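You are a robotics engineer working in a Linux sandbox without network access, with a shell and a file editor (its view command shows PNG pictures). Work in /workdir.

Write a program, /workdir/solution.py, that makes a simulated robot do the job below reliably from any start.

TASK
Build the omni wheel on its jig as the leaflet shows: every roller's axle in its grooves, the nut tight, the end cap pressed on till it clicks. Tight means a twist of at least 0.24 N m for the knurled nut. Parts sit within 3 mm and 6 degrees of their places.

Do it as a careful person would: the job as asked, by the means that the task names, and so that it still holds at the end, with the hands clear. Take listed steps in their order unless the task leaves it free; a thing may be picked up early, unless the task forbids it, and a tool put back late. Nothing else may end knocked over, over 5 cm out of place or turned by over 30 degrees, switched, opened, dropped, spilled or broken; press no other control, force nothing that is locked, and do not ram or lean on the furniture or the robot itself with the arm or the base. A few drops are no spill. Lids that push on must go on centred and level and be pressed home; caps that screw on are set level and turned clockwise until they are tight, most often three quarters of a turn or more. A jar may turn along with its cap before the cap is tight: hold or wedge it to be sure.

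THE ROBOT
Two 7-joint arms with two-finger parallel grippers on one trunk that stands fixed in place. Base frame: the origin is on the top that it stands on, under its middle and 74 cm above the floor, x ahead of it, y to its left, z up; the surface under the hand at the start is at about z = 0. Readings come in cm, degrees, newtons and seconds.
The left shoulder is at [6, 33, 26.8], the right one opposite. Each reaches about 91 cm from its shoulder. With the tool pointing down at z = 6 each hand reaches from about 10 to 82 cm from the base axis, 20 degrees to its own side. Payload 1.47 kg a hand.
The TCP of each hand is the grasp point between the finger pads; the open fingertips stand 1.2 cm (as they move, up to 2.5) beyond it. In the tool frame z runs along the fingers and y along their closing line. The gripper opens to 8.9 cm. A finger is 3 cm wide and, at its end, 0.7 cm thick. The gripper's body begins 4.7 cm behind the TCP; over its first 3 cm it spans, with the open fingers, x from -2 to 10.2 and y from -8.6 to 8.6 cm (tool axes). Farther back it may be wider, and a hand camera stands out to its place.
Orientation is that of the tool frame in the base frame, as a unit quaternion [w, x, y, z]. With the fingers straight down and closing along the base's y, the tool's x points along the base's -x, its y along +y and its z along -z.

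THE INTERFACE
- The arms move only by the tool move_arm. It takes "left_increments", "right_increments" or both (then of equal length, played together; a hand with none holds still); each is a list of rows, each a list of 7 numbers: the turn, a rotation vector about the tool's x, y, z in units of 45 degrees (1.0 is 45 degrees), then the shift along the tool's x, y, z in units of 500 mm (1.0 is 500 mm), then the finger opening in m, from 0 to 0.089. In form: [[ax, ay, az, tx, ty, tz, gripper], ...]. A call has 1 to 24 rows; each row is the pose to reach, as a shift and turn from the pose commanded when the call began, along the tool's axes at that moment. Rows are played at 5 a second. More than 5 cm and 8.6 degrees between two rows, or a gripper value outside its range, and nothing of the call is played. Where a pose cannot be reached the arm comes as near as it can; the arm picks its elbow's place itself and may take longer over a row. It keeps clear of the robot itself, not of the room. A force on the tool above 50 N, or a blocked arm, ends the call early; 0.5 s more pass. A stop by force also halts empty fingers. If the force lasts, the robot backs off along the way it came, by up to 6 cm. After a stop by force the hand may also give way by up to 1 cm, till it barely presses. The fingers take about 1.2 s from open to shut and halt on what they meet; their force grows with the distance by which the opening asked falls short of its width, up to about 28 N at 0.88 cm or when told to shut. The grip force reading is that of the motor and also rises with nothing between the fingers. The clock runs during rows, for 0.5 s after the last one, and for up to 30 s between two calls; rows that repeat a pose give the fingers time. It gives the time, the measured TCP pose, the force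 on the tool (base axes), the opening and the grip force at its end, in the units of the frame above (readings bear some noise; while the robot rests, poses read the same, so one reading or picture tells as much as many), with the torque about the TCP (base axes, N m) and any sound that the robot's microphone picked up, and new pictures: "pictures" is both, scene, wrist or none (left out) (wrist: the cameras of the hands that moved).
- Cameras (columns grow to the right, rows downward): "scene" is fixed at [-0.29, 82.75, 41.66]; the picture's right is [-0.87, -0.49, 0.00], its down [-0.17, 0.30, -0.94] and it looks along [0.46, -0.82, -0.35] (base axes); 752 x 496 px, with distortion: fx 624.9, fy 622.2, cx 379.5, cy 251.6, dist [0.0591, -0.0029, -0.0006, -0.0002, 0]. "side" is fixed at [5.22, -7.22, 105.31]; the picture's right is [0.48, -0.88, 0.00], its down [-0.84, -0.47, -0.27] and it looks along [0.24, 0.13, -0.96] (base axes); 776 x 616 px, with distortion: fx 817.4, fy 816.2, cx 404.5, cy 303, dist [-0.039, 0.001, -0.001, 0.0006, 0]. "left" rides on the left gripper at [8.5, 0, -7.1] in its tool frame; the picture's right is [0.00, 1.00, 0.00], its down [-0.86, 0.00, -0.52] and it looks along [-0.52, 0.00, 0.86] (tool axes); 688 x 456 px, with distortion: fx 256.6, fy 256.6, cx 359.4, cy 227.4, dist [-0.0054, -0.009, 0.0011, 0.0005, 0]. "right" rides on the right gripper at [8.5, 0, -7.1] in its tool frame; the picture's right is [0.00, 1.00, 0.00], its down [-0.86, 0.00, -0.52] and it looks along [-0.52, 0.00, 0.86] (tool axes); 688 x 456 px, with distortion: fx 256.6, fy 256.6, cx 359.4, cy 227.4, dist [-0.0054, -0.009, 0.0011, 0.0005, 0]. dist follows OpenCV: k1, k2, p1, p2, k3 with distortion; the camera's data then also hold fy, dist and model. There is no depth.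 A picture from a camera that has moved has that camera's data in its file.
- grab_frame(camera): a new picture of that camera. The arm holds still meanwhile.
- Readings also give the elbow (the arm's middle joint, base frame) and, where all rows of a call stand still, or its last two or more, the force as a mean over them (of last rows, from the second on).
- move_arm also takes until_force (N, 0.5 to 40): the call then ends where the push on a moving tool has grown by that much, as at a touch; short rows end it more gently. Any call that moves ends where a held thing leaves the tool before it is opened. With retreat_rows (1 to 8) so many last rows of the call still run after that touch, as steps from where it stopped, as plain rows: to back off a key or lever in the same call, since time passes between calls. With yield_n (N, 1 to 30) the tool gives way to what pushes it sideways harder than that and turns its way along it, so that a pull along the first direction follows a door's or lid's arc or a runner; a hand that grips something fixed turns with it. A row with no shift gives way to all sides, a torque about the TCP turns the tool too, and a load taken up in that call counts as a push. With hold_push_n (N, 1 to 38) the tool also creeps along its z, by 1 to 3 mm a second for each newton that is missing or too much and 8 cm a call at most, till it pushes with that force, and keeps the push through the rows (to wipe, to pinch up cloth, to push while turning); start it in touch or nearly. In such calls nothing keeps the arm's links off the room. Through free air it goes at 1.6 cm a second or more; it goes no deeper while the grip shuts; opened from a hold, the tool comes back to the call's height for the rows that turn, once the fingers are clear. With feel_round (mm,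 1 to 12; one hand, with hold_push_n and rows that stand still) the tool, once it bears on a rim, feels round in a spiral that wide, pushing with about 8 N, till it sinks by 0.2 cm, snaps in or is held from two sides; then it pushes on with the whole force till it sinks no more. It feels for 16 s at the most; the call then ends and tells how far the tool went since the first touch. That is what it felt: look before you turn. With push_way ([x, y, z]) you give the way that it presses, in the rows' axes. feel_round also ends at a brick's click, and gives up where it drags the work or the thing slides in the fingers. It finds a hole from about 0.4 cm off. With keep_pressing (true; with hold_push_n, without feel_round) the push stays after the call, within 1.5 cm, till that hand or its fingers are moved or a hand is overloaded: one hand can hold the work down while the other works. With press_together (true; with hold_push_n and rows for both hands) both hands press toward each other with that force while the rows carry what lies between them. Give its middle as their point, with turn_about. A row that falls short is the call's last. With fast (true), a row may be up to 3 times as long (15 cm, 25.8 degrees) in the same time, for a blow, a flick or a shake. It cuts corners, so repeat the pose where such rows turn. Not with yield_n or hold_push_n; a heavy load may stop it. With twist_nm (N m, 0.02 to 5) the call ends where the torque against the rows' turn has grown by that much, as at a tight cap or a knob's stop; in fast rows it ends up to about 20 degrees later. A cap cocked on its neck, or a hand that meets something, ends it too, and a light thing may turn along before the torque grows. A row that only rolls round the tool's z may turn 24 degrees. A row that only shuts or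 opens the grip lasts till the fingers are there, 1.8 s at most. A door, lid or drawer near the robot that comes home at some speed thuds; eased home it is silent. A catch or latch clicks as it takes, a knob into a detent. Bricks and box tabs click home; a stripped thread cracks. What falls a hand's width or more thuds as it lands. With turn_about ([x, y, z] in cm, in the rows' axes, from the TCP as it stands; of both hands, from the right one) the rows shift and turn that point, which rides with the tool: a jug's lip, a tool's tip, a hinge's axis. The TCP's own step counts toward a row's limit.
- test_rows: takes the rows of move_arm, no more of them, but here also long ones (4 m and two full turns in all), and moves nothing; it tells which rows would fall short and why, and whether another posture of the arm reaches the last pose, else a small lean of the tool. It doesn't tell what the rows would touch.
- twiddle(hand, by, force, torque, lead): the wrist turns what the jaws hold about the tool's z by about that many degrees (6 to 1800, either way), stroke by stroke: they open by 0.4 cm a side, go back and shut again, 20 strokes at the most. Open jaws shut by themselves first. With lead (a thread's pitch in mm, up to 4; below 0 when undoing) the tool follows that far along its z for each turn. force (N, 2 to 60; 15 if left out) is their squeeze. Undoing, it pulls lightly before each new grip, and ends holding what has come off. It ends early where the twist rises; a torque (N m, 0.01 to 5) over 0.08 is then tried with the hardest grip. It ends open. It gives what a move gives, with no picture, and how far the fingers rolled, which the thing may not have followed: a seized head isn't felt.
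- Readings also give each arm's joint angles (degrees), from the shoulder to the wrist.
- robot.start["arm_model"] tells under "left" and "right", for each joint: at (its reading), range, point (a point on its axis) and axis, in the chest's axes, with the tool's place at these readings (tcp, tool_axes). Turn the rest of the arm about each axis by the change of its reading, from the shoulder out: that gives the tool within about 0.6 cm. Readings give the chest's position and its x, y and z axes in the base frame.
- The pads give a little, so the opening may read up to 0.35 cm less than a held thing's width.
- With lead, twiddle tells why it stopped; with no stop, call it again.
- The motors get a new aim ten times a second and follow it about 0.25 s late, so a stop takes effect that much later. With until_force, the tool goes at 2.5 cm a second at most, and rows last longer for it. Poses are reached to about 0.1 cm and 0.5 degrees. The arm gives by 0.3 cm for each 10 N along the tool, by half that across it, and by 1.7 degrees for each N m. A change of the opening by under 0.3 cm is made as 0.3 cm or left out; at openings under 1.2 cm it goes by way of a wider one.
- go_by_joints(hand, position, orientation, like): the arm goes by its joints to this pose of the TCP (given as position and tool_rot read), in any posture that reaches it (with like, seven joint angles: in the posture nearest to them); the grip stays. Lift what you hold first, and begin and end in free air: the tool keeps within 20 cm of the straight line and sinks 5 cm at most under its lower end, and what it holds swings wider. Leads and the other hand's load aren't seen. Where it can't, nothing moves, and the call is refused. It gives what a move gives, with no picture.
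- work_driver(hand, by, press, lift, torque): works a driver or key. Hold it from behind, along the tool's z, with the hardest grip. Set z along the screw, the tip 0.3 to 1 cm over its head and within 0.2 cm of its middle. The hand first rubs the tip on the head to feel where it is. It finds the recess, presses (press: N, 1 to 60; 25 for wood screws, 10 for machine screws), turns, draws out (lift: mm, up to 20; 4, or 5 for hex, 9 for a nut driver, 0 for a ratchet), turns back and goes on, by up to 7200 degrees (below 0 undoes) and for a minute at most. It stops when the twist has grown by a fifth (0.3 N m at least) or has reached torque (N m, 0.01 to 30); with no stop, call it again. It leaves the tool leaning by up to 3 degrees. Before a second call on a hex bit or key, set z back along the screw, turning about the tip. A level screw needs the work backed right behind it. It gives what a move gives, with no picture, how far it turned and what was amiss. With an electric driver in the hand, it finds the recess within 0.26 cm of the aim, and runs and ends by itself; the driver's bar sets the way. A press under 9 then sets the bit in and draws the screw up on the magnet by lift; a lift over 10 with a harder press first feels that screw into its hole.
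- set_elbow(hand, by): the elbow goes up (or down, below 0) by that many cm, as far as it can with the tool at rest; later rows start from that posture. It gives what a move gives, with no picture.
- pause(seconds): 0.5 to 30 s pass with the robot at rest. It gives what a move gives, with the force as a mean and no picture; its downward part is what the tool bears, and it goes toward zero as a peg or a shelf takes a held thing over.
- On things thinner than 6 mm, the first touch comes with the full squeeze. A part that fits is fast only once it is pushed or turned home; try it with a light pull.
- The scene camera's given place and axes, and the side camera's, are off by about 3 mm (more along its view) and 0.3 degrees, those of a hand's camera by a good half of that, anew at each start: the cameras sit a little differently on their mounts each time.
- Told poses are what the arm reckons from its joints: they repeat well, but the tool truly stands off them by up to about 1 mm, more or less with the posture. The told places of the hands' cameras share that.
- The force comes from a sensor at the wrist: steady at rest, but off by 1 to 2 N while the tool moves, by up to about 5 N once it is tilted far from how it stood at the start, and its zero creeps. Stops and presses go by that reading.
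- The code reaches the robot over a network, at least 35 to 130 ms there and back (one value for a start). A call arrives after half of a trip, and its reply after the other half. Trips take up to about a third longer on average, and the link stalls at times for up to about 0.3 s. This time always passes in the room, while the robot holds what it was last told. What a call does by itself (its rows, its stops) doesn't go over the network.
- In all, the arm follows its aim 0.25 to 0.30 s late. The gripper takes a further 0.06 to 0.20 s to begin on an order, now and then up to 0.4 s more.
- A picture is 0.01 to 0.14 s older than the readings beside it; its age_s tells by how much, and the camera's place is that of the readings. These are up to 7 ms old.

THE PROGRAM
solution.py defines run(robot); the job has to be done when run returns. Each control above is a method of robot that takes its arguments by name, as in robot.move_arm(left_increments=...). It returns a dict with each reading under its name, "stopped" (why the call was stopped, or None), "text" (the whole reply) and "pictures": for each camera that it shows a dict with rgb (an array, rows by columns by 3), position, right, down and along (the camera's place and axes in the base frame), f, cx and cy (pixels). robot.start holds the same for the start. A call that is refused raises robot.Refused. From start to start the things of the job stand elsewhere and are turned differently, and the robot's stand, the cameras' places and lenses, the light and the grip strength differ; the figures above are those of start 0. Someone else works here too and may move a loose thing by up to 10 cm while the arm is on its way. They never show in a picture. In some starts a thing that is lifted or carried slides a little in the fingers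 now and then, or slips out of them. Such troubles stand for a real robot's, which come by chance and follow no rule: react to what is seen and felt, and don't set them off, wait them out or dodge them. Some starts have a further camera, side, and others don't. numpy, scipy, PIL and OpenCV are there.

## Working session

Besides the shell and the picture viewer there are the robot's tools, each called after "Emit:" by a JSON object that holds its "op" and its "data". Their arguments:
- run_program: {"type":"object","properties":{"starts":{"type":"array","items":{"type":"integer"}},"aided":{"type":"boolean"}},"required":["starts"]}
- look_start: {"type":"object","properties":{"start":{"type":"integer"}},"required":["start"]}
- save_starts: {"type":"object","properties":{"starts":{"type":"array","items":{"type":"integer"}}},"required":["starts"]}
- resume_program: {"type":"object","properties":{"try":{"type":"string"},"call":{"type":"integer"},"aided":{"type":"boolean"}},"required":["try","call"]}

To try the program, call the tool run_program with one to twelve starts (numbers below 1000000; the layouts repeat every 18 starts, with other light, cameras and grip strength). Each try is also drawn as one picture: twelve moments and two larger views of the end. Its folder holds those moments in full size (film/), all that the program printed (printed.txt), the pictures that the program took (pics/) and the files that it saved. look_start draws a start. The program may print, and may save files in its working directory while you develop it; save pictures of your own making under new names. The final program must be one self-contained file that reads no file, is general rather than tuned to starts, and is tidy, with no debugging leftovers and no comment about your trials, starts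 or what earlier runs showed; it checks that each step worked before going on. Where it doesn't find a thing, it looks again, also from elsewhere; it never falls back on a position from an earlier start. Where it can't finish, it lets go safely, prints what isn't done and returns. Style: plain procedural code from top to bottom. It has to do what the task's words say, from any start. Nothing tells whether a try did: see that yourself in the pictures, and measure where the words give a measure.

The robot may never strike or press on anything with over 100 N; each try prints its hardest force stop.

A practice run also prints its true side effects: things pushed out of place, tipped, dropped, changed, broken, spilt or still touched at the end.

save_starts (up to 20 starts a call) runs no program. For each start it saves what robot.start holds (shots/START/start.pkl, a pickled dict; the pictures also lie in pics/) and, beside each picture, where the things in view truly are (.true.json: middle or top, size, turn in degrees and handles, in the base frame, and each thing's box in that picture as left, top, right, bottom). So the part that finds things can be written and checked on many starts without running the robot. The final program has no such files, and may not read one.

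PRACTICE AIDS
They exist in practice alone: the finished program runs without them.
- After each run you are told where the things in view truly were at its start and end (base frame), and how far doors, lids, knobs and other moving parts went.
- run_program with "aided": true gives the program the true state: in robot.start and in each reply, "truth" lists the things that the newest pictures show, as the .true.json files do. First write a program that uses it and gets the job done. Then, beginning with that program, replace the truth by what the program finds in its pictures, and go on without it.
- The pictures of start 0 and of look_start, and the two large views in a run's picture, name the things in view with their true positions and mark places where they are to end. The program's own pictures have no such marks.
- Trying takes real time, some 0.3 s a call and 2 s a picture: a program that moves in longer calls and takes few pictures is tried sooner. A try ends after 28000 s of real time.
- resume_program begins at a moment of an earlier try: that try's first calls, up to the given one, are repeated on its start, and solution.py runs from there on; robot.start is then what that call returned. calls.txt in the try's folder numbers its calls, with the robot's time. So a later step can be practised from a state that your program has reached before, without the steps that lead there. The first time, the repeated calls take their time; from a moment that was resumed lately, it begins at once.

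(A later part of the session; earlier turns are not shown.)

Emit:
{"op": "run_program", "data": {"starts": [300,301,302,303,304,305,306,307,308,309,310,311]}}

```text
start 300: the program ran to its end; ended at 1253 s after 619 calls; force stops 0; side effects: none; picture: runs/046_start300/film.png
truly, at the start (base frame, cm): drive hub middle [40.7, 8.3, 4.5], turned -174.0 degrees; inner spider middle [20.0, -20.6, 0.8], turned -17.0 degrees; middle spider middle [40.3, -9.8, 1.5], turned -91.0 degrees; outer spider middle [44.0, -31.6, 0.5], turned 163.0 degrees; clamp washer middle [44.3, 28.6, 1.2], turned -77.0 degrees; roller middle [24.5, 32.9, 2.0], turned -90.0 degrees; roller middle [24.5, 28.3, 2.0], turned -90.0 degrees; roller middle [9.6, 2.7, 1.4], turned 101.0 degrees; roller middle [23.4, 16.2, 1.7], turned 177.0 degrees; roller middle [33.5, 33.6, 2.0], turned -94.0 degrees; roller middle [31.6, 13.2, 1.4], turned -44.0 degrees; roller middle [19.9, 7.9, 1.4], turned 4.0 degrees; roller middle [26.3, -5.0, 1.4], turned 10.0 degrees; knurled nut middle [12.5, 10.6, 0.7], turned -125.0 degrees; end cap middle [40.1, 0.4, 0.8], turned 145.0 degrees; washer rest middle [44.3, 28.6, 0.9], turned -77.0 degrees
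truly, at the end (base frame, cm): drive hub middle [29.0, 5.5, 7.3], turned -179.0 degrees; inner spider middle [29.0, 5.5, 4.2], turned 1.0 degrees; middle spider middle [29.0, 5.5, 6.5], turned -90.0 degrees; outer spider middle [29.0, 5.5, 8.4], turned -180.0 degrees; clamp washer middle [29.0, 5.5, 9.1], turned 130.0 degrees; roller middle [32.4, 8.9, 7.8], turned -135.0 degrees; roller middle [33.8, 5.5, 4.9], turned -180.0 degrees; roller middle [25.6, 2.0, 7.8], turned 45.0 degrees; roller middle [32.4, 2.0, 7.8], turned -45.0 degrees; roller middle [25.5, 8.8, 7.8], turned -45.0 degrees; roller middle [24.1, 5.4, 4.9], turned 0.0 degrees; roller middle [29.0, 0.6, 4.9], turned -90.0 degrees; roller middle [29.0, 10.3, 4.9], turned 91.0 degrees; knurled nut middle [29.0, 5.5, 10.0], turned -147.0 degrees; end cap middle [29.0, 5.5, 11.8], turned 145.0 degrees; roller holder middle [33.1, 26.8, 1.1], turned -94.0 degrees
The outer spider has slipped out of the fingers; looking for it.
The wheel is built.

start 301: the program ran to its end; ended at 1093 s after 542 calls; force stops 0; side effects: none; picture: runs/046_start301/film.png
truly, at the start (base frame, cm): drive hub middle [36.6, -0.7, 4.5], turned -62.0 degrees; inner spider middle [5.9, -16.6, 0.8], turned 46.0 degrees; middle spider middle [34.2, -14.2, 1.5], turned -91.0 degrees; outer spider middle [43.4, -31.9, 0.5], turned -126.0 degrees; clamp washer middle [39.1, 17.1, 1.2], turned -74.0 degrees; roller middle [21.0, 26.7, 2.0], turned -88.0 degrees; roller middle [21.2, 22.1, 2.0], turned -88.0 degrees; roller middle [12.2, 7.2, 1.4], turned -101.0 degrees; roller middle [21.5, 12.9, 2.0], turned -88.0 degrees; roller middle [30.9, 28.7, 2.0], turned -93.0 degrees; roller middle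 [9.0, 18.9, 1.4], turned 137.0 degrees; roller middle [16.0, 2.1, 1.4], turned 91.0 degrees; roller middle [19.2, -12.1, 1.4], turned -87.0 degrees; knurled nut middle [40.2, 29.9, 0.7], turned -126.0 degrees; end cap middle [9.3, -2.9, 0.8], turned -63.0 degrees; leaflet middle [53.4, 0.5, 13.3], turned -90.0 degrees
truly, at the end (base frame, cm): drive hub middle [24.0, 0.5, 7.3], turned -90.0 degrees; inner spider middle [24.0, 0.5, 4.2], turned 90.0 degrees; middle spider middle [24.0, 0.5, 6.5], turned -91.0 degrees; outer spider middle [24.0, 0.5, 8.4], turned -91.0 degrees; clamp washer middle [24.0, 0.4, 9.1], turned -172.0 degrees; roller middle [20.6, 4.0, 7.8], turned -46.0 degrees; roller middle [27.5, 3.9, 7.8], turned -136.0 degrees; roller middle [24.0, -4.4, 4.9], turned -90.0 degrees; roller middle [24.1, 5.3, 4.9], turned -91.0 degrees; roller middle [20.6, -2.8, 7.8], turned -136.0 degrees; roller middle [27.4, -3.0, 7.8], turned 133.0 degrees; roller middle [28.9, 0.4, 4.9], turned 179.0 degrees; roller middle [19.2, 0.6, 4.9], turned -1.0 degrees; knurled nut middle [24.0, 0.5, 10.0], turned 166.0 degrees; end cap middle [24.0, 0.5, 11.8], turned -60.0 degrees; roller holder middle [30.5, 21.8, 1.1], turned -93.0 degrees
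The wheel is built.

start 302: the program ran to its end; ended at 1135 s after 563 calls; force stops 0; side effects: none; picture: runs/046_start302/film.png
truly, at the start (base frame, cm): drive hub middle [44.6, 9.2, 4.5], turned -99.0 degrees; inner spider middle [15.1, -9.8, 0.8], turned -54.0 degrees; middle spider middle [39.8, -12.8, 1.5], turned -90.0 degrees; outer spider middle [22.5, -34.6, 0.5], turned -39.0 degrees; clamp washer middle [44.3, 26.2, 1.2], turned -107.0 degrees; roller middle [24.4, 37.3, 2.0], turned -96.0 degrees; roller middle [24.0, 32.7, 2.0], turned -96.0 degrees; roller middle [38.6, 9.4, 1.4], turned -7.0 degrees; roller middle [23.1, 23.6, 2.0], turned -96.0 degrees; roller middle [20.7, 10.9, 1.4], turned 31.0 degrees; roller middle [13.7, 18.9, 1.4], turned -103.0 degrees; roller middle [36.0, 19.2, 1.9], turned 14.0 degrees; roller middle [13.9, 8.0, 1.4], turned 49.0 degrees; knurled nut middle [43.7, 36.9, 0.7], turned -71.0 degrees; end cap middle [42.0, -1.3, 0.8], turned 70.0 degrees; roller holder middle [34.5, 27.2, 1.1], turned -80.0 degrees
truly, at the end (base frame, cm): drive hub middle [29.0, 5.5, 7.3], turned -88.0 degrees; inner spider middle [29.0, 5.5, 4.2], turned 0.0 degrees; middle spider middle [29.0, 5.5, 6.5], turned -90.0 degrees; outer spider middle [29.0, 5.5, 8.4], turned -180.0 degrees; clamp washer middle [29.0, 5.5, 9.1], turned 111.0 degrees; roller middle [25.5, 2.1, 7.8], turned -135.0 degrees; roller middle [25.6, 9.0, 7.8], turned -45.0 degrees; roller middle [32.4, 8.9, 7.8], turned -135.0 degrees; roller middle [29.1, 0.6, 4.9], turned -90.0 degrees; roller middle [29.0, 10.3, 4.9], turned -90.0 degrees; roller middle [33.9, 5.5, 4.9], turned -180.0 degrees; roller middle [32.4, 2.0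, 7.8], turned -45.0 degrees; roller middle [24.2, 5.5, 4.9], turned -180.0 degrees; knurled nut middle [29.0, 5.5, 10.0], turned -123.0 degrees; end cap middle [29.0, 5.5, 11.8], turned 69.0 degrees; roller holder middle [34.5, 27.2, 1.1], turned -80.0 degrees
The wheel is built.

start 303: the program ran to its end; ended at 1111 s after 550 calls; force stops 0; side effects: none; picture: runs/046_start303/film.png
truly, at the start (base frame, cm): drive hub middle [38.4, 13.5, 4.5], turned -82.0 degrees; inner spider middle [18.0, -17.2, 0.8], turned -76.0 degrees; middle spider middle [34.2, -14.0, 1.5], turned -92.0 degrees; outer spider middle [22.9, -37.0, 0.5], turned -141.0 degrees; clamp washer middle [38.3, 20.9, 1.2], turned -95.0 degrees; roller middle [4.9, 13.6, 1.4], turned 8.0 degrees; roller middle [19.5, 23.3, 2.0], turned -90.0 degrees; roller middle [18.8, 2.2, 2.2], turned 162.0 degrees; roller middle [11.4, -6.2, 1.4], turned -131.0 degrees; roller middle [27.7, 27.7, 2.0], turned -82.0 degrees; roller middle [28.4, 23.2, 2.0], turned -82.0 degrees; roller middle [29.0, 18.6, 2.0], turned -82.0 degrees; roller middle [29.3, 9.8, 1.4], turned 20.0 degrees; knurled nut middle [39.9, 31.2, 0.7], turned -94.0 degrees; end cap middle [36.2, -0.9, 0.8], turned -38.0 degrees; leaflet middle [53.2, -1.2, 13.3], turned -89.0 degrees
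truly, at the end (base frame, cm): drive hub middle [24.0, 0.5, 7.3], turned -90.0 degrees; inner spider middle [24.0, 0.5, 4.2], turned -90.0 degrees; middle spider middle [24.0, 0.5, 6.5], turned -91.0 degrees; outer spider middle [24.0, 0.5, 8.4], turned 179.0 degrees; clamp washer middle [24.0, 0.4, 9.1], turned -138.0 degrees; roller middle [20.6, 4.0, 7.8], turned 134.0 degrees; roller middle [20.6, -2.9, 7.8], turned -136.0 degrees; roller middle [28.9, 0.4, 4.9], turned 180.0 degrees; roller middle [24.1, 5.3, 4.9], turned -91.0 degrees; roller middle [27.4, -2.9, 7.8], turned -46.0 degrees; roller middle [27.5, 3.9, 7.8], turned -136.0 degrees; roller middle [24.0, -4.4, 4.9], turned -91.0 degrees; roller middle [19.2, 0.5, 4.9], turned 179.0 degrees; knurled nut middle [24.0, 0.5, 10.0], turned -165.0 degrees; end cap middle [24.0, 0.5, 11.8], turned -38.0 degrees; roller holder middle [28.7, 20.8, 1.1], turned -82.0 degrees
The wheel is built.

start 304: the program ran to its end; ended at 1210 s after 591 calls; force stops 0; side effects: none; picture: runs/046_start304/film.png
truly, at the start (base frame, cm): drive hub middle [37.0, 12.9, 4.5], turned -85.0 degrees; inner spider middle [19.7, -15.9, 0.8], turned -66.0 degrees; middle spider middle [35.5, -14.5, 1.5], turned -90.0 degrees; outer spider middle [22.3, -35.9, 0.5], turned -163.0 degrees; clamp washer middle [37.0, 21.6, 1.2], turned -113.0 degrees; roller middle [2.9, 14.6, 1.4], turned -24.0 degrees; roller middle [20.6, 24.2, 2.0], turned -86.0 degrees; roller middle [20.9, 19.6, 2.0], turned -86.0 degrees; roller middle [28.8, -3.6, 2.2], turned 134.0 degrees; roller middle [38.6, 0.4, 1.4], turned 166.0 degrees; roller middle [21.4, 4.0, 2.2], turned 155.0 degrees; roller middle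 [12.2, 12.5, 1.4], turned 163.0 degrees; roller middle [28.5, 7.8, 1.5], turned 166.0 degrees; knurled nut middle [44.1, 29.6, 0.7], turned -100.0 degrees; end cap middle [40.2, 7.2, 0.8], turned -40.0 degrees; leaflet middle [53.2, -3.7, 13.3], turned -90.0 degrees
truly, at the end (base frame, cm): drive hub middle [24.0, 0.5, 7.3], turned -89.0 degrees; inner spider middle [24.0, 0.5, 4.2], turned -90.0 degrees; middle spider middle [24.0, 0.5, 6.5], turned -90.0 degrees; outer spider middle [24.0, 0.4, 8.4], turned -90.0 degrees; clamp washer middle [24.0, 0.5, 9.1], turned 170.0 degrees; roller middle [27.5, -3.0, 7.8], turned 135.0 degrees; roller middle [20.6, 3.9, 7.8], turned -45.0 degrees; roller middle [27.5, 3.9, 7.8], turned -135.0 degrees; roller middle [28.9, 0.5, 4.9], turned -180.0 degrees; roller middle [24.1, 5.3, 4.9], turned 90.0 degrees; roller middle [20.7, -3.0, 7.8], turned -135.0 degrees; roller middle [19.2, 0.5, 4.9], turned -180.0 degrees; roller middle [24.1, -4.4, 4.9], turned -90.0 degrees; knurled nut middle [24.0, 0.5, 10.0], turned -150.0 degrees; end cap middle [24.0, 0.5, 11.8], turned -84.0 degrees; washer rest middle [37.0, 21.6, 0.9], turned -113.0 degrees
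The wheel is built.

start 305: the program ran to its end; ended at 1144 s after 576 calls; force stops 0; side effects: none; picture: runs/046_start305/film.png
truly, at the start (base frame, cm): drive hub middle [41.0, 14.9, 4.5], turned 30.0 degrees; inner spider middle [19.9, -12.2, 0.8], turned 127.0 degrees; middle spider middle [40.0, -16.3, 1.5], turned -176.0 degrees; outer spider middle [39.2, -35.9, 0.5], turned -116.0 degrees; clamp washer middle [43.9, 30.1, 1.2], turned -94.0 degrees; roller middle [26.5, 32.8, 2.0], turned -91.0 degrees; roller middle [14.1, 24.7, 1.4], turned 178.0 degrees; roller middle [13.7, 0.6, 1.4], turned 9.0 degrees; roller middle [30.6, 10.4, 2.2], turned -8.0 degrees; roller middle [35.4, 36.4, 2.0], turned -87.0 degrees; roller middle [35.7, 31.8, 2.0], turned -87.0 degrees; roller middle [24.2, 5.0, 2.2], turned 19.0 degrees; roller middle [35.5, 24.9, 1.9], turned 8.0 degrees; knurled nut middle [31.1, -5.5, 0.7], turned 171.0 degrees; end cap middle [17.3, 6.8, 0.8], turned -25.0 degrees; washer rest middle [43.9, 30.1, 0.9], turned -94.0 degrees
truly, at the end (base frame, cm): drive hub middle [29.0, 5.5, 7.3], turned 0.0 degrees; inner spider middle [29.0, 5.5, 4.2], turned 179.0 degrees; middle spider middle [29.0, 5.5, 6.5], turned -91.0 degrees; outer spider middle [29.0, 5.5, 8.4], turned -1.0 degrees; clamp washer middle [28.9, 5.5, 9.1], turned 36.0 degrees; roller middle [25.7, 9.1, 7.8], turned -46.0 degrees; roller middle [32.3, 2.0, 7.8], turned 134.0 degrees; roller middle [29.0, 0.6, 4.9], turned 88.0 degrees; roller middle [29.1, 10.3, 4.9], turned 89.0 degrees; roller middle [25.6, 2.1, 7.8], turned 44.0 degrees; roller middle [33.8, 5.4, 4.9], turned -1.0 degrees; roller middle [24.2, 5.6, 4.9], turned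 -2.0 degrees; roller middle [32.5, 8.9, 7.8], turned 44.0 degrees; knurled nut middle [29.0, 5.5, 10.0], turned 149.0 degrees; end cap middle [29.0, 5.5, 11.8], turned -27.0 degrees; roller holder middle [35.8, 29.5, 1.1], turned -87.0 degrees
The wheel is built.

start 306: the program ran to its end; ended at 1077 s after 518 calls; force stops 0; side effects: none; picture: runs/046_start306/film.png
truly, at the start (base frame, cm): drive hub middle [40.3, 11.0, 4.5], turned -108.0 degrees; inner spider middle [15.8, -6.8, 0.8], turned -14.0 degrees; middle spider middle [40.5, -10.9, 1.5], turned -90.0 degrees; outer spider middle [32.1, -28.8, 0.5], turned -17.0 degrees; clamp washer middle [43.6, 19.7, 1.2], turned -107.0 degrees; roller middle [24.8, 35.6, 2.0], turned -95.0 degrees; roller middle [22.8, 18.2, 1.5], turned 19.0 degrees; roller middle [5.7, 13.7, 1.4], turned 14.0 degrees; roller middle [45.3, 1.1, 1.4], turned 1.0 degrees; roller middle [31.8, 12.9, 1.4], turned 98.0 degrees; roller middle [35.5, 27.9, 2.0], turned -93.0 degrees; roller middle [35.2, 23.3, 2.0], turned -93.0 degrees; roller middle [20.7, 3.6, 1.4], turned 70.0 degrees; knurled nut middle [49.8, 32.0, 0.7], turned -73.0 degrees; end cap middle [31.4, -6.0, 0.8], turned -104.0 degrees; leaflet middle [58.5, 6.4, 13.3], turned -90.0 degrees
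truly, at the end (base frame, cm): drive hub middle [29.0, 5.5, 7.3], turned -89.0 degrees; inner spider middle [29.0, 5.5, 4.2], turned 0.0 degrees; middle spider middle [29.0, 5.5, 6.5], turned -91.0 degrees; outer spider middle [29.0, 5.5, 8.4], turned -1.0 degrees; clamp washer middle [29.0, 5.5, 9.1], turned 34.0 degrees; roller middle [25.6, 2.1, 7.8], turned -135.0 degrees; roller middle [32.4, 2.0, 7.8], turned 134.0 degrees; roller middle [25.6, 8.9, 7.8], turned 135.0 degrees; roller middle [24.2, 5.5, 4.9], turned -1.0 degrees; roller middle [33.9, 5.5, 4.9], turned 180.0 degrees; roller middle [32.6, 8.9, 7.8], turned -136.0 degrees; roller middle [29.0, 0.6, 4.9], turned -90.0 degrees; roller middle [29.1, 10.3, 4.9], turned -90.0 degrees; knurled nut middle [29.0, 5.5, 10.0], turned -130.0 degrees; end cap middle [29.0, 5.5, 11.8], turned -105.0 degrees; roller holder middle [35.3, 25.6, 1.1], turned -93.0 degrees
The wheel is built.

start 307: the program ran to its end; ended at 1056 s after 538 calls; force stops 0; side effects: none; picture: runs/046_start307/film.png
truly, at the start (base frame, cm): drive hub middle [44.0, 10.7, 4.5], turned -87.0 degrees; inner spider middle [22.5, -14.8, 0.8], turned 34.0 degrees; middle spider middle [40.9, -14.2, 1.5], turned -91.0 degrees; outer spider middle [20.8, -31.8, 0.5], turned -178.0 degrees; clamp washer middle [45.1, 18.3, 1.2], turned -82.0 degrees; roller middle [25.2, 29.6, 2.0], turned -90.0 degrees; roller middle [25.3, 25.1, 2.0], turned -90.0 degrees; roller middle [16.4, 0.9, 1.4], turned -71.0 degrees; roller middle [25.1, 12.3, 1.5], turned 38.0 degrees; roller middle [34.7, 29.7, 2.0], turned -89.0 degrees; roller middle [36.0, 8.1, 1.4], turned 147.0 degrees; roller middle [8.8, 8.6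, 1.4], turned 12.0 degrees; roller middle [24.7, 3.3, 2.2], turned 96.0 degrees; knurled nut middle [42.7, 30.3, 0.7], turned -119.0 degrees; end cap middle [39.5, -2.3, 0.8], turned 50.0 degrees; leaflet middle [58.4, 0.5, 13.3], turned -90.0 degrees
truly, at the end (base frame, cm): drive hub middle [29.0, 0.5, 7.3], turned -90.0 degrees; inner spider middle [29.0, 0.4, 4.2], turned 89.0 degrees; middle spider middle [29.0, 0.5, 6.5], turned -91.0 degrees; outer spider middle [29.0, 0.5, 8.4], turned 179.0 degrees; clamp washer middle [29.0, 0.5, 9.1], turned -111.0 degrees; roller middle [25.5, -2.9, 7.8], turned -136.0 degrees; roller middle [25.6, 4.0, 7.8], turned -46.0 degrees; roller middle [24.2, 0.5, 4.9], turned 179.0 degrees; roller middle [33.9, 0.4, 4.9], turned 179.0 degrees; roller middle [32.4, -2.9, 7.8], turned -46.0 degrees; roller middle [29.1, 5.3, 4.9], turned 89.0 degrees; roller middle [32.5, 3.9, 7.8], turned 44.0 degrees; roller middle [29.0, -4.4, 4.9], turned 89.0 degrees; knurled nut middle [29.0, 0.5, 10.0], turned 170.0 degrees; end cap middle [29.0, 0.5, 11.8], turned 49.0 degrees; roller holder middle [34.8, 22.8, 1.1], turned -89.0 degrees
The wheel is built.

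start 308: the program ran to its end; ended at 1092 s after 558 calls; force stops 0; side effects: none; picture: runs/046_start308/film.png
truly, at the start (base frame, cm): drive hub middle [12.4, 20.0, 4.5], turned -24.0 degrees; inner spider middle [16.0, -11.1, 0.8], turned -34.0 degrees; middle spider middle [40.5, -9.5, 1.5], turned -90.0 degrees; outer spider middle [24.8, -33.1, 0.5], turned -27.0 degrees; clamp washer middle [42.6, 22.8, 1.2], turned -81.0 degrees; roller middle [33.7, 2.5, 2.2], turned 106.0 degrees; roller middle [42.8, 10.9, 1.4], turned -169.0 degrees; roller middle [15.7, 12.5, 1.4], turned 72.0 degrees; roller middle [22.0, 21.7, 2.0], turned -87.0 degrees; roller middle [38.1, 14.1, 1.4], turned 58.0 degrees; roller middle [34.8, 30.3, 2.0], turned -98.0 degrees; roller middle [25.4, 9.8, 2.2], turned 147.0 degrees; roller middle [33.6, 21.2, 2.0], turned -98.0 degrees; knurled nut middle [43.0, 35.2, 0.7], turned -97.0 degrees; end cap middle [39.7, 2.6, 0.8], turned -81.0 degrees; leaflet middle [58.4, 5.5, 13.3], turned -90.0 degrees
truly, at the end (base frame, cm): drive hub middle [29.0, 5.5, 7.3], turned 91.0 degrees; inner spider middle [29.0, 5.5, 4.2], turned 1.0 degrees; middle spider middle [29.0, 5.5, 6.5], turned -90.0 degrees; outer spider middle [29.0, 5.5, 8.4], turned 0.0 degrees; clamp washer middle [29.0, 5.6, 9.1], turned -94.0 degrees; roller middle [24.2, 5.5, 4.9], turned -179.0 degrees; roller middle [29.1, 0.6, 4.9], turned 90.0 degrees; roller middle [33.8, 5.5, 4.9], turned 1.0 degrees; roller middle [25.6, 9.0, 7.8], turned -45.0 degrees; roller middle [29.0, 10.3, 4.9], turned 91.0 degrees; roller middle [32.4, 2.2, 7.8], turned -45.0 degrees; roller middle [25.6, 2.1, 7.8], turned 45.0 degrees; roller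 middle [32.5, 8.9, 7.8], turned -135.0 degrees; knurled nut middle [29.0, 5.5, 10.0], turned -160.0 degrees; end cap middle [29.0, 5.5, 11.8], turned -82.0 degrees; roller holder middle [34.5, 28.0, 1.1], turned -98.0 degrees
The wheel is built.

start 309: the program ran to its end; ended at 1124 s after 541 calls; force stops 0; side effects: none; picture: runs/046_start309/film.png
truly, at the start (base frame, cm): drive hub middle [42.2, 12.0, 4.5], turned 8.0 degrees; inner spider middle [19.2, -14.8, 0.8], turned -87.0 degrees; middle spider middle [38.1, -7.5, 1.5], turned -75.0 degrees; outer spider middle [37.4, -28.8, 0.5], turned -21.0 degrees; clamp washer middle [44.6, 19.2, 1.2], turned -93.0 degrees; roller middle [24.5, 32.9, 2.0], turned -90.0 degrees; roller middle [15.3, 13.8, 1.4], turned -3.0 degrees; roller middle [24.5, 23.7, 2.0], turned -90.0 degrees; roller middle [21.2, -5.4, 1.4], turned 57.0 degrees; roller middle [34.3, 12.1, 1.8], turned 177.0 degrees; roller middle [35.6, 31.2, 2.0], turned -95.0 degrees; roller middle [14.9, -3.9, 1.4], turned 62.0 degrees; roller middle [24.6, 13.5, 1.4], turned -78.0 degrees; knurled nut middle [44.4, 25.5, 0.7], turned -89.0 degrees; end cap middle [9.1, 15.2, 0.8], turned 89.0 degrees; roller holder middle [35.4, 28.9, 1.1], turned -95.0 degrees
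truly, at the end (base frame, cm): drive hub middle [29.0, 5.5, 7.3], turned 0.0 degrees; inner spider middle [29.0, 5.5, 4.2], turned -91.0 degrees; middle spider middle [29.0, 5.5, 6.5], turned -91.0 degrees; outer spider middle [29.0, 5.5, 8.4], turned 89.0 degrees; clamp washer middle [28.9, 5.6, 9.1], turned 28.0 degrees; roller middle [32.4, 2.0, 7.8], turned -46.0 degrees; roller middle [24.2, 5.6, 4.9], turned 179.0 degrees; roller middle [32.5, 8.9, 7.8], turned -136.0 degrees; roller middle [33.8, 5.5, 4.9], turned 179.0 degrees; roller middle [29.2, 10.4, 4.9], turned -91.0 degrees; roller middle [25.5, 2.2, 7.8], turned -136.0 degrees; roller middle [29.0, 0.7, 4.9], turned 89.0 degrees; roller middle [25.7, 9.0, 7.8], turned -46.0 degrees; knurled nut middle [29.0, 5.5, 10.0], turned -144.0 degrees; end cap middle [29.0, 5.5, 11.8], turned 89.0 degrees; roller holder middle [35.4, 28.9, 1.1], turned -95.0 degrees
The wheel is built.

start 310: the program ran to its end; ended at 2426 s after 1398 calls; force stops 0; side effects: none; picture: runs/046_start310/film.png
truly, at the start (base frame, cm): drive hub middle [42.4, 18.7, 4.5], turned -87.0 degrees; inner spider middle [26.3, -11.7, 0.8], turned -93.0 degrees; middle spider middle [40.5, -9.5, 1.5], turned -90.0 degrees; outer spider middle [18.9, -31.0, 0.5], turned 81.0 degrees; clamp washer middle [41.7, 26.4, 1.2], turned -85.0 degrees; roller middle [37.1, 9.5, 1.4], turned -125.0 degrees; roller middle [9.0, 16.2, 1.4], turned -54.0 degrees; roller middle [16.5, 1.4, 1.4], turned -77.0 degrees; roller middle [33.6, -5.2, 1.4], turned 99.0 degrees; roller middle [34.1, 32.0, 2.0], turned -88.0 degrees; roller middle [34.2, 27.4, 2.0], turned -88.0 degrees; roller middle [34.4, 22.8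, 2.0], turned -88.0 degrees; roller middle [27.9, 10.4, 2.2], turned 67.0 degrees; knurled nut middle [41.2, 38.0, 0.7], turned -88.0 degrees; end cap middle [16.9, 6.5, 0.8], turned 51.0 degrees; washer rest middle [41.7, 26.4, 0.9], turned -85.0 degrees
truly, at the end (base frame, cm): drive hub middle [29.0, 5.5, 7.3], turned -90.0 degrees; inner spider middle [29.0, 5.5, 4.2], turned -180.0 degrees; middle spider middle [40.8, -9.8, 1.5], turned -90.0 degrees; outer spider middle [18.9, -31.0, 0.5], turned 81.0 degrees; clamp washer middle [42.4, 31.2, 0.2], turned -72.0 degrees; roller middle [34.0, 5.5, 5.3], turned 2.0 degrees; roller middle [9.0, 16.2, 1.4], turned -54.0 degrees; roller middle [29.1, -8.8, 1.4], turned 68.0 degrees; roller middle [30.2, -15.9, 1.4], turned -90.0 degrees; roller middle [34.1, 32.0, 2.0], turned -88.0 degrees; roller middle [34.2, 27.4, 2.0], turned -88.0 degrees; roller middle [34.4, 22.8, 2.0], turned -88.0 degrees; roller middle [43.0, 2.0, 1.4], turned 93.0 degrees; knurled nut middle [41.2, 38.0, 0.7], turned -88.0 degrees; end cap middle [16.9, 6.5, 0.8], turned 51.0 degrees; washer rest middle [38.6, 28.6, 0.9], turned -96.0 degrees
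The hub has slipped out of the fingers; looking for it.
The inner spider has slipped out of the fingers; looking for it.
The roller has slipped out of the fingers; looking for it.
Stopped: the roller could not be built in
Not built in: roller, roller, roller, roller, middle spider, roller, roller, roller, roller, outer spider, washer, nut, cap

start 311: the program ran to its end; ended at 1117 s after 575 calls; force stops 0; side effects: none; picture: runs/046_start311/film.png
truly, at the start (base frame, cm): drive hub middle [16.4, 4.0, 4.5], turned -76.0 degrees; inner spider middle [20.1, -14.0, 0.8], turned 168.0 degrees; middle spider middle [39.1, -13.6, 1.5], turned -93.0 degrees; outer spider middle [34.1, -35.3, 0.5], turned -95.0 degrees; clamp washer middle [43.6, 21.6, 1.2], turned -121.0 degrees; roller middle [26.2, 35.9, 2.0], turned -100.0 degrees; roller middle [25.4, 31.4, 2.0], turned -100.0 degrees; roller middle [39.4, 10.7, 1.4], turned 15.0 degrees; roller middle [16.3, 12.1, 1.4], turned -127.0 degrees; roller middle [34.5, 32.9, 2.0], turned -90.0 degrees; roller middle [12.0, 22.8, 1.4], turned 169.0 degrees; roller middle [29.3, -2.4, 1.4], turned 150.0 degrees; roller middle [40.8, -0.7, 1.4], turned 95.0 degrees; knurled nut middle [48.2, 33.1, 0.7], turned -54.0 degrees; end cap middle [19.8, -1.7, 0.8], turned -17.0 degrees; roller holder middle [34.5, 26.0, 1.1], turned -90.0 degrees
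truly, at the end (base frame, cm): drive hub middle [29.0, 5.5, 7.3], turned -90.0 degrees; inner spider middle [29.0, 5.5, 4.2], turned 180.0 degrees; middle spider middle [28.9, 5.5, 6.5], turned -90.0 degrees; outer spider middle [29.0, 5.5, 8.4], turned 0.0 degrees; clamp washer middle [29.0, 5.5, 9.1], turned 124.0 degrees; roller middle [32.4, 2.1, 7.8], turned -46.0 degrees; roller middle [33.8, 5.4, 4.9], turned 180.0 degrees; roller middle [29.0, 0.6, 4.9], turned 89.0 degrees; roller middle [24.1, 5.6, 4.9], turned 0.0 degrees; roller middle [25.5, 2.0, 7.8], turned 45.0 degrees; roller middle [32.4, 8.9, 7.8], turned -135.0 degrees; roller middle [25.6, 9.0, 7.8], turned 135.0 degrees; roller middle [29.0, 10.3, 4.9], turned 90.0 degrees; knurled nut middle [29.0, 5.5, 10.0], turned -132.0 degrees; end cap middle [29.0, 5.5, 11.8], turned -18.0 degrees; roller holder middle [34.5, 26.0, 1.1], turned -90.0 degrees
The outer spider has slipped out of the fingers; looking for it.
The wheel is built.
```

View /workdir/runs/046_start310/film.png

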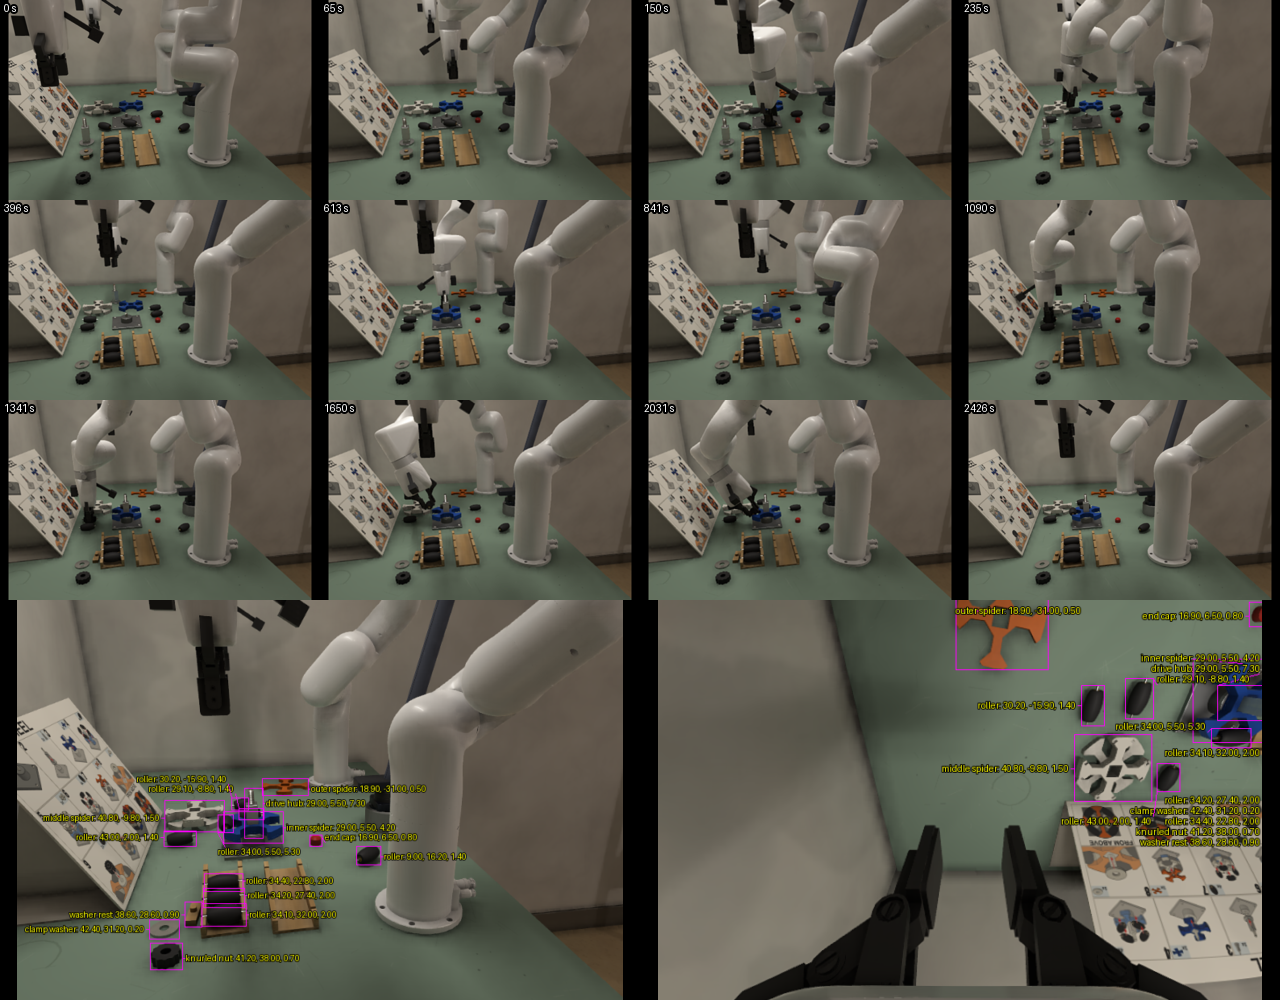

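```bash
cd /workdir; ls runs/046_start310 runs/046_start310/film; ls runs/046_start310/pics | wc -l; head -c 3000 runs/046_start310/calls.txt; cat runs/046_start310/printed.txt; cat dev/hooks.py dev/lib.py dev/x_stress.py
```

```text
runs/046_start310:
calls.txt
film
film.png
pics
printed.txt
solution.py

runs/046_start310/film:
00_0s.png
01_65s.png
02_150s.png
03_235s.png
04_396s.png
05_613s.png
06_841s.png
07_1090s.png
08_1341s.png
09_1650s.png
10_2031s.png
11_2426s.png
544
1 6.8 s go_by_joints
2 13.7 s go_by_joints
3 13.8 s grab_frame
4 16.1 s go_by_joints
5 16.2 s grab_frame
6 18.2 s go_by_joints
7 18.3 s grab_frame
8 20.6 s go_by_joints
9 27.5 s go_by_joints
10 27.6 s grab_frame
11 29.2 s go_by_joints
12 29.4 s grab_frame
13 36.7 s go_by_joints
14 36.8 s grab_frame
15 48.4 s go_by_joints
16 50.1 s go_by_joints
17 51.4 s move_arm
18 51.6 s grab_frame
19 53.2 s move_arm
20 59.5 s go_by_joints
21 60.8 s move_arm
22 60.9 s grab_frame
23 62.3 s move_arm
24 65.0 s go_by_joints
25 66.3 s move_arm
26 66.4 s grab_frame
27 67.9 s move_arm
28 70.7 s go_by_joints
29 72.0 s move_arm
30 72.2 s grab_frame
31 79.5 s move_arm
32 82.7 s go_by_joints
33 89.2 s go_by_joints
34 90.5 s move_arm
35 90.6 s grab_frame
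36 92.0 s move_arm
37 98.3 s go_by_joints
38 99.6 s move_arm
39 99.7 s grab_frame
40 101.2 s move_arm
41 103.9 s go_by_joints
42 105.2 s move_arm
43 105.3 s grab_frame
44 106.8 s move_arm
45 109.6 s go_by_joints
46 110.9 s move_arm
47 111.0 s grab_frame
48 142.3 s move_arm
49 144.4 s go_by_joints
50 145.9 s move_arm
51 147.2 s move_arm
52 147.3 s grab_frame
53 148.7 s move_arm
54 148.8 s grab_frame
55 149.9 s move_arm
56 152.3 s move_arm
57 154.0 s move_arm
58 155.3 s move_arm
59 157.0 s move_arm
60 158.9 s go_by_joints
61 164.4 s move_arm
62 164.6 s grab_frame
63 167.4 s move_arm
64 169.9 s move_arm
65 171.6 s move_arm
66 173.1 s move_arm
67 174.2 s move_arm
68 175.9 s move_arm
69 177.7 s go_by_joints
70 179.2 s move_arm
71 180.5 s move_arm
72 180.6 s grab_frame
73 181.9 s move_arm
74 182.1 s grab_frame
75 183.4 s move_arm
76 185.8 s move_arm
77 187.7 s move_arm
78 189.2 s move_arm
79 190.9 s move_arm
80 193.2 s go_by_joints
81 198.8 s move_arm
82 198.9 s grab_frame
83 201.7 s move_arm
84 204.7 s move_arm
85 206.2 s move_arm
86 207.7 s move_arm
87 208.7 s move_arm
88 210.5 s move_arm
89 212.2 s go_by_joints
90 213.7 s move_arm
91 214.9 s move_arm
92 215.1 s grab_frame
93 216.4 s move_arm
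94 216.5 s grab_frame
95 217.7 s move_arm
96 220.2 s move_arm
97 221.5 s move_arm
98 223.4 s move_arm
99 230.2 s go_by_joints
100 232.3 s go_by_joints
101 233.8 s move_arm
102 235.1 s move_arm
103 235.3 s grab_frame
104 236.6 s move_arm
105 236.7 s grab_frame
106 237.8 s move_arm
107 240.5 s move_arm
108 241.8 s move_arm
109 243.7 s move_arm
110 248.2 s go_by_joints
111 249.6 s move_arm
112 250.9 s move_arm
113 251.1 s grab_frame
114 252.4 s move_arm
115 252.5 s grab_frame
116 253.5 s move_arm
117 256.3 s move_arm
118 258.2 s move_arm
119 259.5 s move_arm
120 261.2 s move_arm
121 263.2 s go_by_joints
122 268.6 s move_arm
123 268.8 s grab_frame
124 271.5 s move_arm
125 274.1 s move_arm
126 275.6 s move_arm
127 277.1 s move_arm
128 278.1 s move_arm
129 280.0 s move_arm
130 281.3 s go_by_joints
131 282.8 s move_arm
132 284.2 s move_arm
133 284.3 s grab_frame
134 286.5 s move_arm
135 286.6 s grab_frame
136 288.2 s move_arm
137 290.7 s move_arm
138 292.6 s move_arm
139 294.7 s move_arm
140 296.2 s move_arm
141 300.5 s go_by_joints
142 303.0 s mThe hub has slipped out of the fingers; looking for it.
The inner spider has slipped out of the fingers; looking for it.
The roller has slipped out of the fingers; looking for it.
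Stopped: the roller could not be built in
Not built in: roller, roller, roller, roller, middle spider, roller, roller, roller, roller, outer spider, washer, nut, cap
# ---- dev hooks
import pickle, time, os
np.set_printoptions(precision=2, suppress=True, linewidth=220)
_LOG = open("log.txt", "w")
_N = [0]
_JOINTS = open("joints.txt", "w")
_TRUTH = [[]]
_T0 = time.time()
_NAMES = {'drive hub': 'hub', 'clamp washer': 'washer', 'knurled nut': 'nut', 'end cap': 'cap', 'roller holder': 'tray', 'washer rest': 'rest'}
_MID = {'hub': 4.53, 'inner spider': .825, 'middle spider': 1.46, 'outer spider': .44, 'washer': .2, 'nut': .7, 'cap': .8, 'roller': 0}
def log(*a):
    print("[%d t%.0f r%.0f]" % (_N[0], NOW["reply"].get("clock", 0), time.time() - _T0), *a, file=_LOG, flush=True)
def describe(t):
    T = t["pose"]
    return "(%.2f %.2f %.2f y%.1f t%.1f)" % (*T[:3, 3], yaw_of(T), math.degrees(math.asin(np.clip(T[2, 0], -1, 1))) if t["kind"] == "roller" else math.degrees(math.acos(np.clip(T[2, 2], -1, 1))))
def versus(t):
    ts = [u for u in _TRUTH[0] if _NAMES.get(u["name"], u["name"]) == t["kind"]]
    if not ts: return ""
    c = put(t["pose"], [0, 0, _MID[t["kind"]]])
    u = min(ts, key=lambda u: norm(c - u["centre"]))
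    return "| true-est %s dyaw %.1f tilt %s" % (u["centre"] - c, (u["yaw"] - yaw_of(t["pose"]) + 45) % 90 - 45, u.get("tilt"))
def forces(h):
    return "F %s M %s w %.2f" % (NOW["reply"][h + "_force"], NOW["reply"][h + "_wrist_torque"], width(h))
def draw(name, things, views):
    ims = []
    for v in views:
        pts = [project(v, put(t["pose"], visible_edges(t, v, THINGS)[0])) for t in things]
        al = np.vstack(pts + [np.zeros((0, 2))])
        if not len(al): al = np.array([[0, 0], [688, 456.]])
        lo, hi = al.min(0), al.max(0); mid = (lo + hi) / 2; s = 600 / max(130, max(hi - lo) + 30)
        A = np.array([[s, 0, 300 - s * mid[0]], [0, s, 300 - s * mid[1]]])
        im = cv2.warpAffine((255 * (v["lens"]["rgb"][..., ::-1] / 255.) ** .65).astype(np.uint8), A, (600, 600), flags=cv2.INTER_CUBIC)
        for k, P in enumerate(pts):
            for p in P: cv2.circle(im, tuple(np.round((p * s + A[:, 2]) * 8).astype(int)), 7, (0, 255, 0) if k == 0 else (0, 255, 255), -1, 16, 3)
        cv2.putText(im, "%d %s" % (_N[0], name), (5, 20), 0, .6, (0, 0, 255), 2)
        ims.append(im)
    for k, im in enumerate(ims): cv2.imwrite("d%03d_%s%d.jpg" % (_N[0], name, k), im)
    pickle.dump({"views": [{k: v[k] for k in ("hand", "tool", "opening", "lens")} for v in views], "things": things, "state": _state(), "truth": _TRUTH[0]}, open("d%03d_%s.pkl" % (_N[0], name), "wb"))
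def _state():
    return {"NOW": {k: v for k, v in NOW.items() if k not in ("robot", "reply", "heard")}, "reply": {k: v for k, v in NOW["reply"].items() if k != "pictures"}, "ARM": ARM, "MOUNT": MOUNT, "ROOM": ROOM, "THINGS": THINGS, "N": _N[0]}
def checkpoint(name):
    log("checkpoint", name)
    pickle.dump(_state(), open("c%03d.pkl" % _N[0], "wb"))
def restore():
    if not RESUME: return False
    s = pickle.load(open(RESUME, "rb")); s = s.get("state", s)
    NOW.update(s["NOW"]); ARM.update(s["ARM"]); MOUNT.update(s["MOUNT"]); ROOM.update(s["ROOM"]); THINGS[:] = s["THINGS"]; _N[0] = s["N"]
    NOW["reply"] = s["reply"]
    for h in HANDS: NOW[h].setdefault("aim", tool(h))
    for t, step in zip(built()[1:], ORDER): t.setdefault("step", step)
    return True
def _extra(r):
    return " | ".join(l for l in r["text"].splitlines() if not l.startswith(("clock", "left_", "right_", "chest", "left joints", "right joints", "head pan")))
_call = call
def call(name, **a):
    try:
        r = _call(name, **a)
    except NOW["robot"].Refused as e:
        _N[0] += REFUSED_COUNTS
        log("      REFUSED", name, str(e)[:200])
        raise
    _N[0] += 1
    ex = _extra(r)
    if "leaflet" in ROOM:
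        h = a.get("hand") or ("left" if "left_increments" in a else "right")
        gap = arm_clearance(h, joints(h)[None])[0]
        off = abs(joints(h) - a["like"]).max() if "like" in a else 0
        print(_N[0], name, h, *joints(h), "gap %.1f off %.0f" % (gap, off), "LEANT" * ("leant" in ex), file=_JOINTS, flush=True)
        if gap < 0.3 or off > 25 or "leant" in ex:
            log("      NOTE posture", name, h, joints(h), "gap %.1f" % gap, "asked", np.round(a.get("like", [])))
    if ex or r["stopped"]:
        log("      %s stopped=%s | %s" % (name, r["stopped"], ex[:500]))
    return r
REFUSED_COUNTS = 0
def look(hand):
    r = NOW["robot"].grab_frame(camera=hand)
    _N[0] += 1
    _TRUTH[0] = r.get("truth", [])
    return make_view(hand, r["pictures"][hand])
_survey, _load_cameras = survey, load_cameras
def survey(): restore() or _survey()
def load_cameras(start): RESUME or _load_cameras(start)
import pickle,glob,sys,time,os
for f in sorted(glob.glob('/workdir/src/*.py')): exec(open(f).read())
np.set_printoptions(precision=2,suppress=True,linewidth=200)
NAMES={'drive hub':'hub','clamp washer':'washer','knurled nut':'nut','end cap':'cap','roller holder':'tray','washer rest':'rest'}
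def truth_thing(t):
    k=NAMES.get(t['name'],t['name']);c=np.array(t['centre'],float)
    if k=='roller': return {'kind':k,'pose':pose(c,t['yaw']+90),'tilt':t.get('tilt')}
    c[2]=1.0 if k=='washer' else 0
    return {'kind':k,'pose':pose(c,t['yaw'])}
def load_survey(f):
    d=pickle.load(open(f,'rb'))
    NOW.update(reply=d['start'],left={'opening':8.9,'offset':np.zeros(3)},right={'opening':8.9,'offset':np.zeros(3)});load_arms(d['start']);load_cameras(d['start'])
    views=[];truth={}
    for v in d['views']:
        NOW['reply']=v['reply'];views.append(make_view(v['hand'],v['pic']))
        for t in v['truth']: truth[(t['name'],tuple(t['centre']))]=truth_thing(t)
    return views,list(truth.values())
SURVEYS=sorted(glob.glob('/workdir/runs/00[678]_*/survey.pkl'))
def show(view,gam=.7): return np.ascontiguousarray((255*(view['lens']['rgb'][...,::-1]/255.)**gam).astype(np.uint8))
def sheet(ims,cols,name='a'):
    ims=list(ims)
    while len(ims)%cols: ims.append(ims[0]*0)
    cv2.imwrite(f'/workdir/pics/{name}.png',np.vstack([np.hstack(ims[k:k+cols]) for k in range(0,len(ims),cols)]))

def log(*a): print(*a)
def describe(t):
    T = t["pose"]
    return "(%.2f %.2f %.2f y%.1f t%.1f)" % (*T[:3, 3], yaw_of(T), math.degrees(math.asin(np.clip(T[2, 0], -1, 1))) if t["kind"] == "roller" else math.degrees(math.acos(np.clip(T[2, 2], -1, 1))))
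def versus(t): return ""
def draw(*a): pass
def checkpoint(*a): pass
def load_state(f):
    d=pickle.load(open(f if f.startswith('/') else '/workdir/runs/'+f,'rb')); s=d.get('state',d)
    NOW.update(s["NOW"]); ARM.update(s["ARM"]); MOUNT.update(s["MOUNT"]); ROOM.update(s["ROOM"]); THINGS[:] = s["THINGS"]; NOW['reply']=s['reply']
    views=[]
    for v in d.get('views',[]):
        image = cv2.GaussianBlur(v['lens']["rgb"].astype(np.float32) / 255, (0, 0), 0.7)
        views.append({**v,'image':packed(image),'gradients':[packed(g) for g in gradients(image)],'colours':{k:packed(c) for k,c in colour_maps(v['hand'],image).items()}})
    return views,d.get('things'),d.get('truth')
if 'find_in' not in globals():
  def find_in(kind,views,wide):
    middle, top = built()[0]["pose"][:2, 3], max(skin(thing)[:, 2].max() for thing in built())
    areas = [(*TABLE, [0, 1.0]), (middle - 8, middle + 8, [*np.arange(0.8, top, 0.9)])]
    return any(accept(detect(kind, views, *area, fallen=True)) for area in areas)
_travel = travel
_RNG = []
def travel(hand, *poses):
    if NOW[hand]["thing"] and holds(hand):
        if not _RNG: _RNG.append(np.random.default_rng(int(abs(built()[0]["pose"][0, 3]) * 1e5)))
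        rng = _RNG[0]
        if rng.random() < 0.11:
            park(other(hand)); lift(hand)
            here = aimed(hand); way = (above(poses[0]) - here)[:3, 3] * [1, 1, 0]
            s = rng.uniform(0, 0.9)
            if norm(way) > 1:
                move(hand, nudged(here, way * s))
                log("NOTE FORCED DROP", NOW[hand]["thing"]["kind"], tool(hand)[:3, 3])
                move(hand, nudged(aimed(hand), way / norm(way) * 8), opening=min(8.9, NOW[hand]["closed"] + 1.2), step=2.0)
                call("pause", seconds=1)
    return _travel(hand, *poses)
```

```bash
cd /workdir && ls runs/046_start310/pics | grep png | tr '\n' ' ' | head -c 2500; echo; python3 - <<'EOF'
import cv2,glob,numpy as np
fs=sorted(glob.glob('/workdir/runs/046_start310/pics/*.png'))
fs=[f for f in fs if 'scene' not in f and 'side' not in f]
print(len(fs))
sel=fs[30:78]
ims=[]
for f in sel:
    im=cv2.imread(f); im=(255*(im/255.)**.7).astype(np.uint8); im=cv2.resize(im,(258,171)); cv2.putText(im,f.split('/')[-1][:-4],(3,14),0,.45,(0,0,255),1); ims.append(im)
cv2.imwrite('/workdir/pics/a.png',np.vstack([np.hstack(ims[k:k+6]) for k in range(0,48,6)]))
EOF
```

```text
000_left.png 000_right.png 000_scene.png 000_side.png 005_left.png 007_left.png 009_left.png 014_right.png 016_right.png 019_right.png 024_left.png 029_left.png 034_left.png 039_left.png 046_right.png 051_right.png 056_right.png 061_right.png 067_right.png 069_right.png 079_right.png 091_right.png 093_right.png 1009_right.png 1011_right.png 1019_right.png 1022_right.png 1029_right.png 1031_right.png 1037_right.png 1039_right.png 103_right.png 1048_right.png 1059_left.png 1061_left.png 1069_left.png 1072_left.png 1079_left.png 1081_left.png 1087_left.png 1089_left.png 1097_left.png 1109_right.png 1111_right.png 1119_right.png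 1122_right.png 1129_right.png 1131_right.png 1137_right.png 1139_right.png 1147_right.png 114_right.png 1157_right.png 1159_right.png 1168_right.png 116_right.png 1171_right.png 1178_right.png 1180_right.png 1187_left.png 1189_left.png 1197_left.png 1207_left.png 1209_left.png 1217_left.png 1220_left.png 1225_left.png 1229_left.png 1231_left.png 1237_left.png 1239_left.png 1247_left.png 1258_right.png 1260_right.png 1268_right.png 126_left.png 1271_right.png 1278_right.png 1280_right.png 1286_right.png 1288_right.png 1297_right.png 129_left.png 1307_right.png 1309_right.png 1324_left.png 1328_right.png 1330_right.png 1334_right.png 1336_right.png 1344_right.png 1347_right.png 1354_right.png 1356_right.png 1364_left.png 1366_left.png 1374_left.png 1384_left.png 1386_left.png 138_left.png 1394_left.png 1397_left.png 1401_left.png 1405_left.png 1407_left.png 140_left.png 1414_right.png 1416_right.png 1424_right.png 1436_left.png 1438_left.png 1446_left.png 1449_left.png 1453_left.png 1459_left.png 1461_left.png 149_left.png 160_left.png 162_left.png 171_left.png 173_left.png 175_left.png 180_left.png 182_left.png 193_left.png 205_right.png 207_right.png 213_right.png 215_right.png 224_right.png 227_right.png 231_right.png 237_right.png 239_right.png 245_right.png 261_left.png 263_left.png 267_right.png 271_right.png 273_right.png 275_right.png 283_right.png 286_right.png 296_right.png 298_right.png 304_right.png 306_right.png 315_right.png 318_right.png 326_right.png 328_right.png 334_right.png 336_right.png 344_right.png 355_right.png 357_right.png 365_right.png 368_right.png 376_right.png 378_right.png 385_left.png 387_left.png 396_left.png 406_left.png 408_left.png 417_left.png 420_left.png 427_left.png 429_left.png 435_left.png 437_left.png 446_left.png 456_left.png 458_left.png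 467_left.png 470_left.png 477_left.png 479_left.png 486_
270
```

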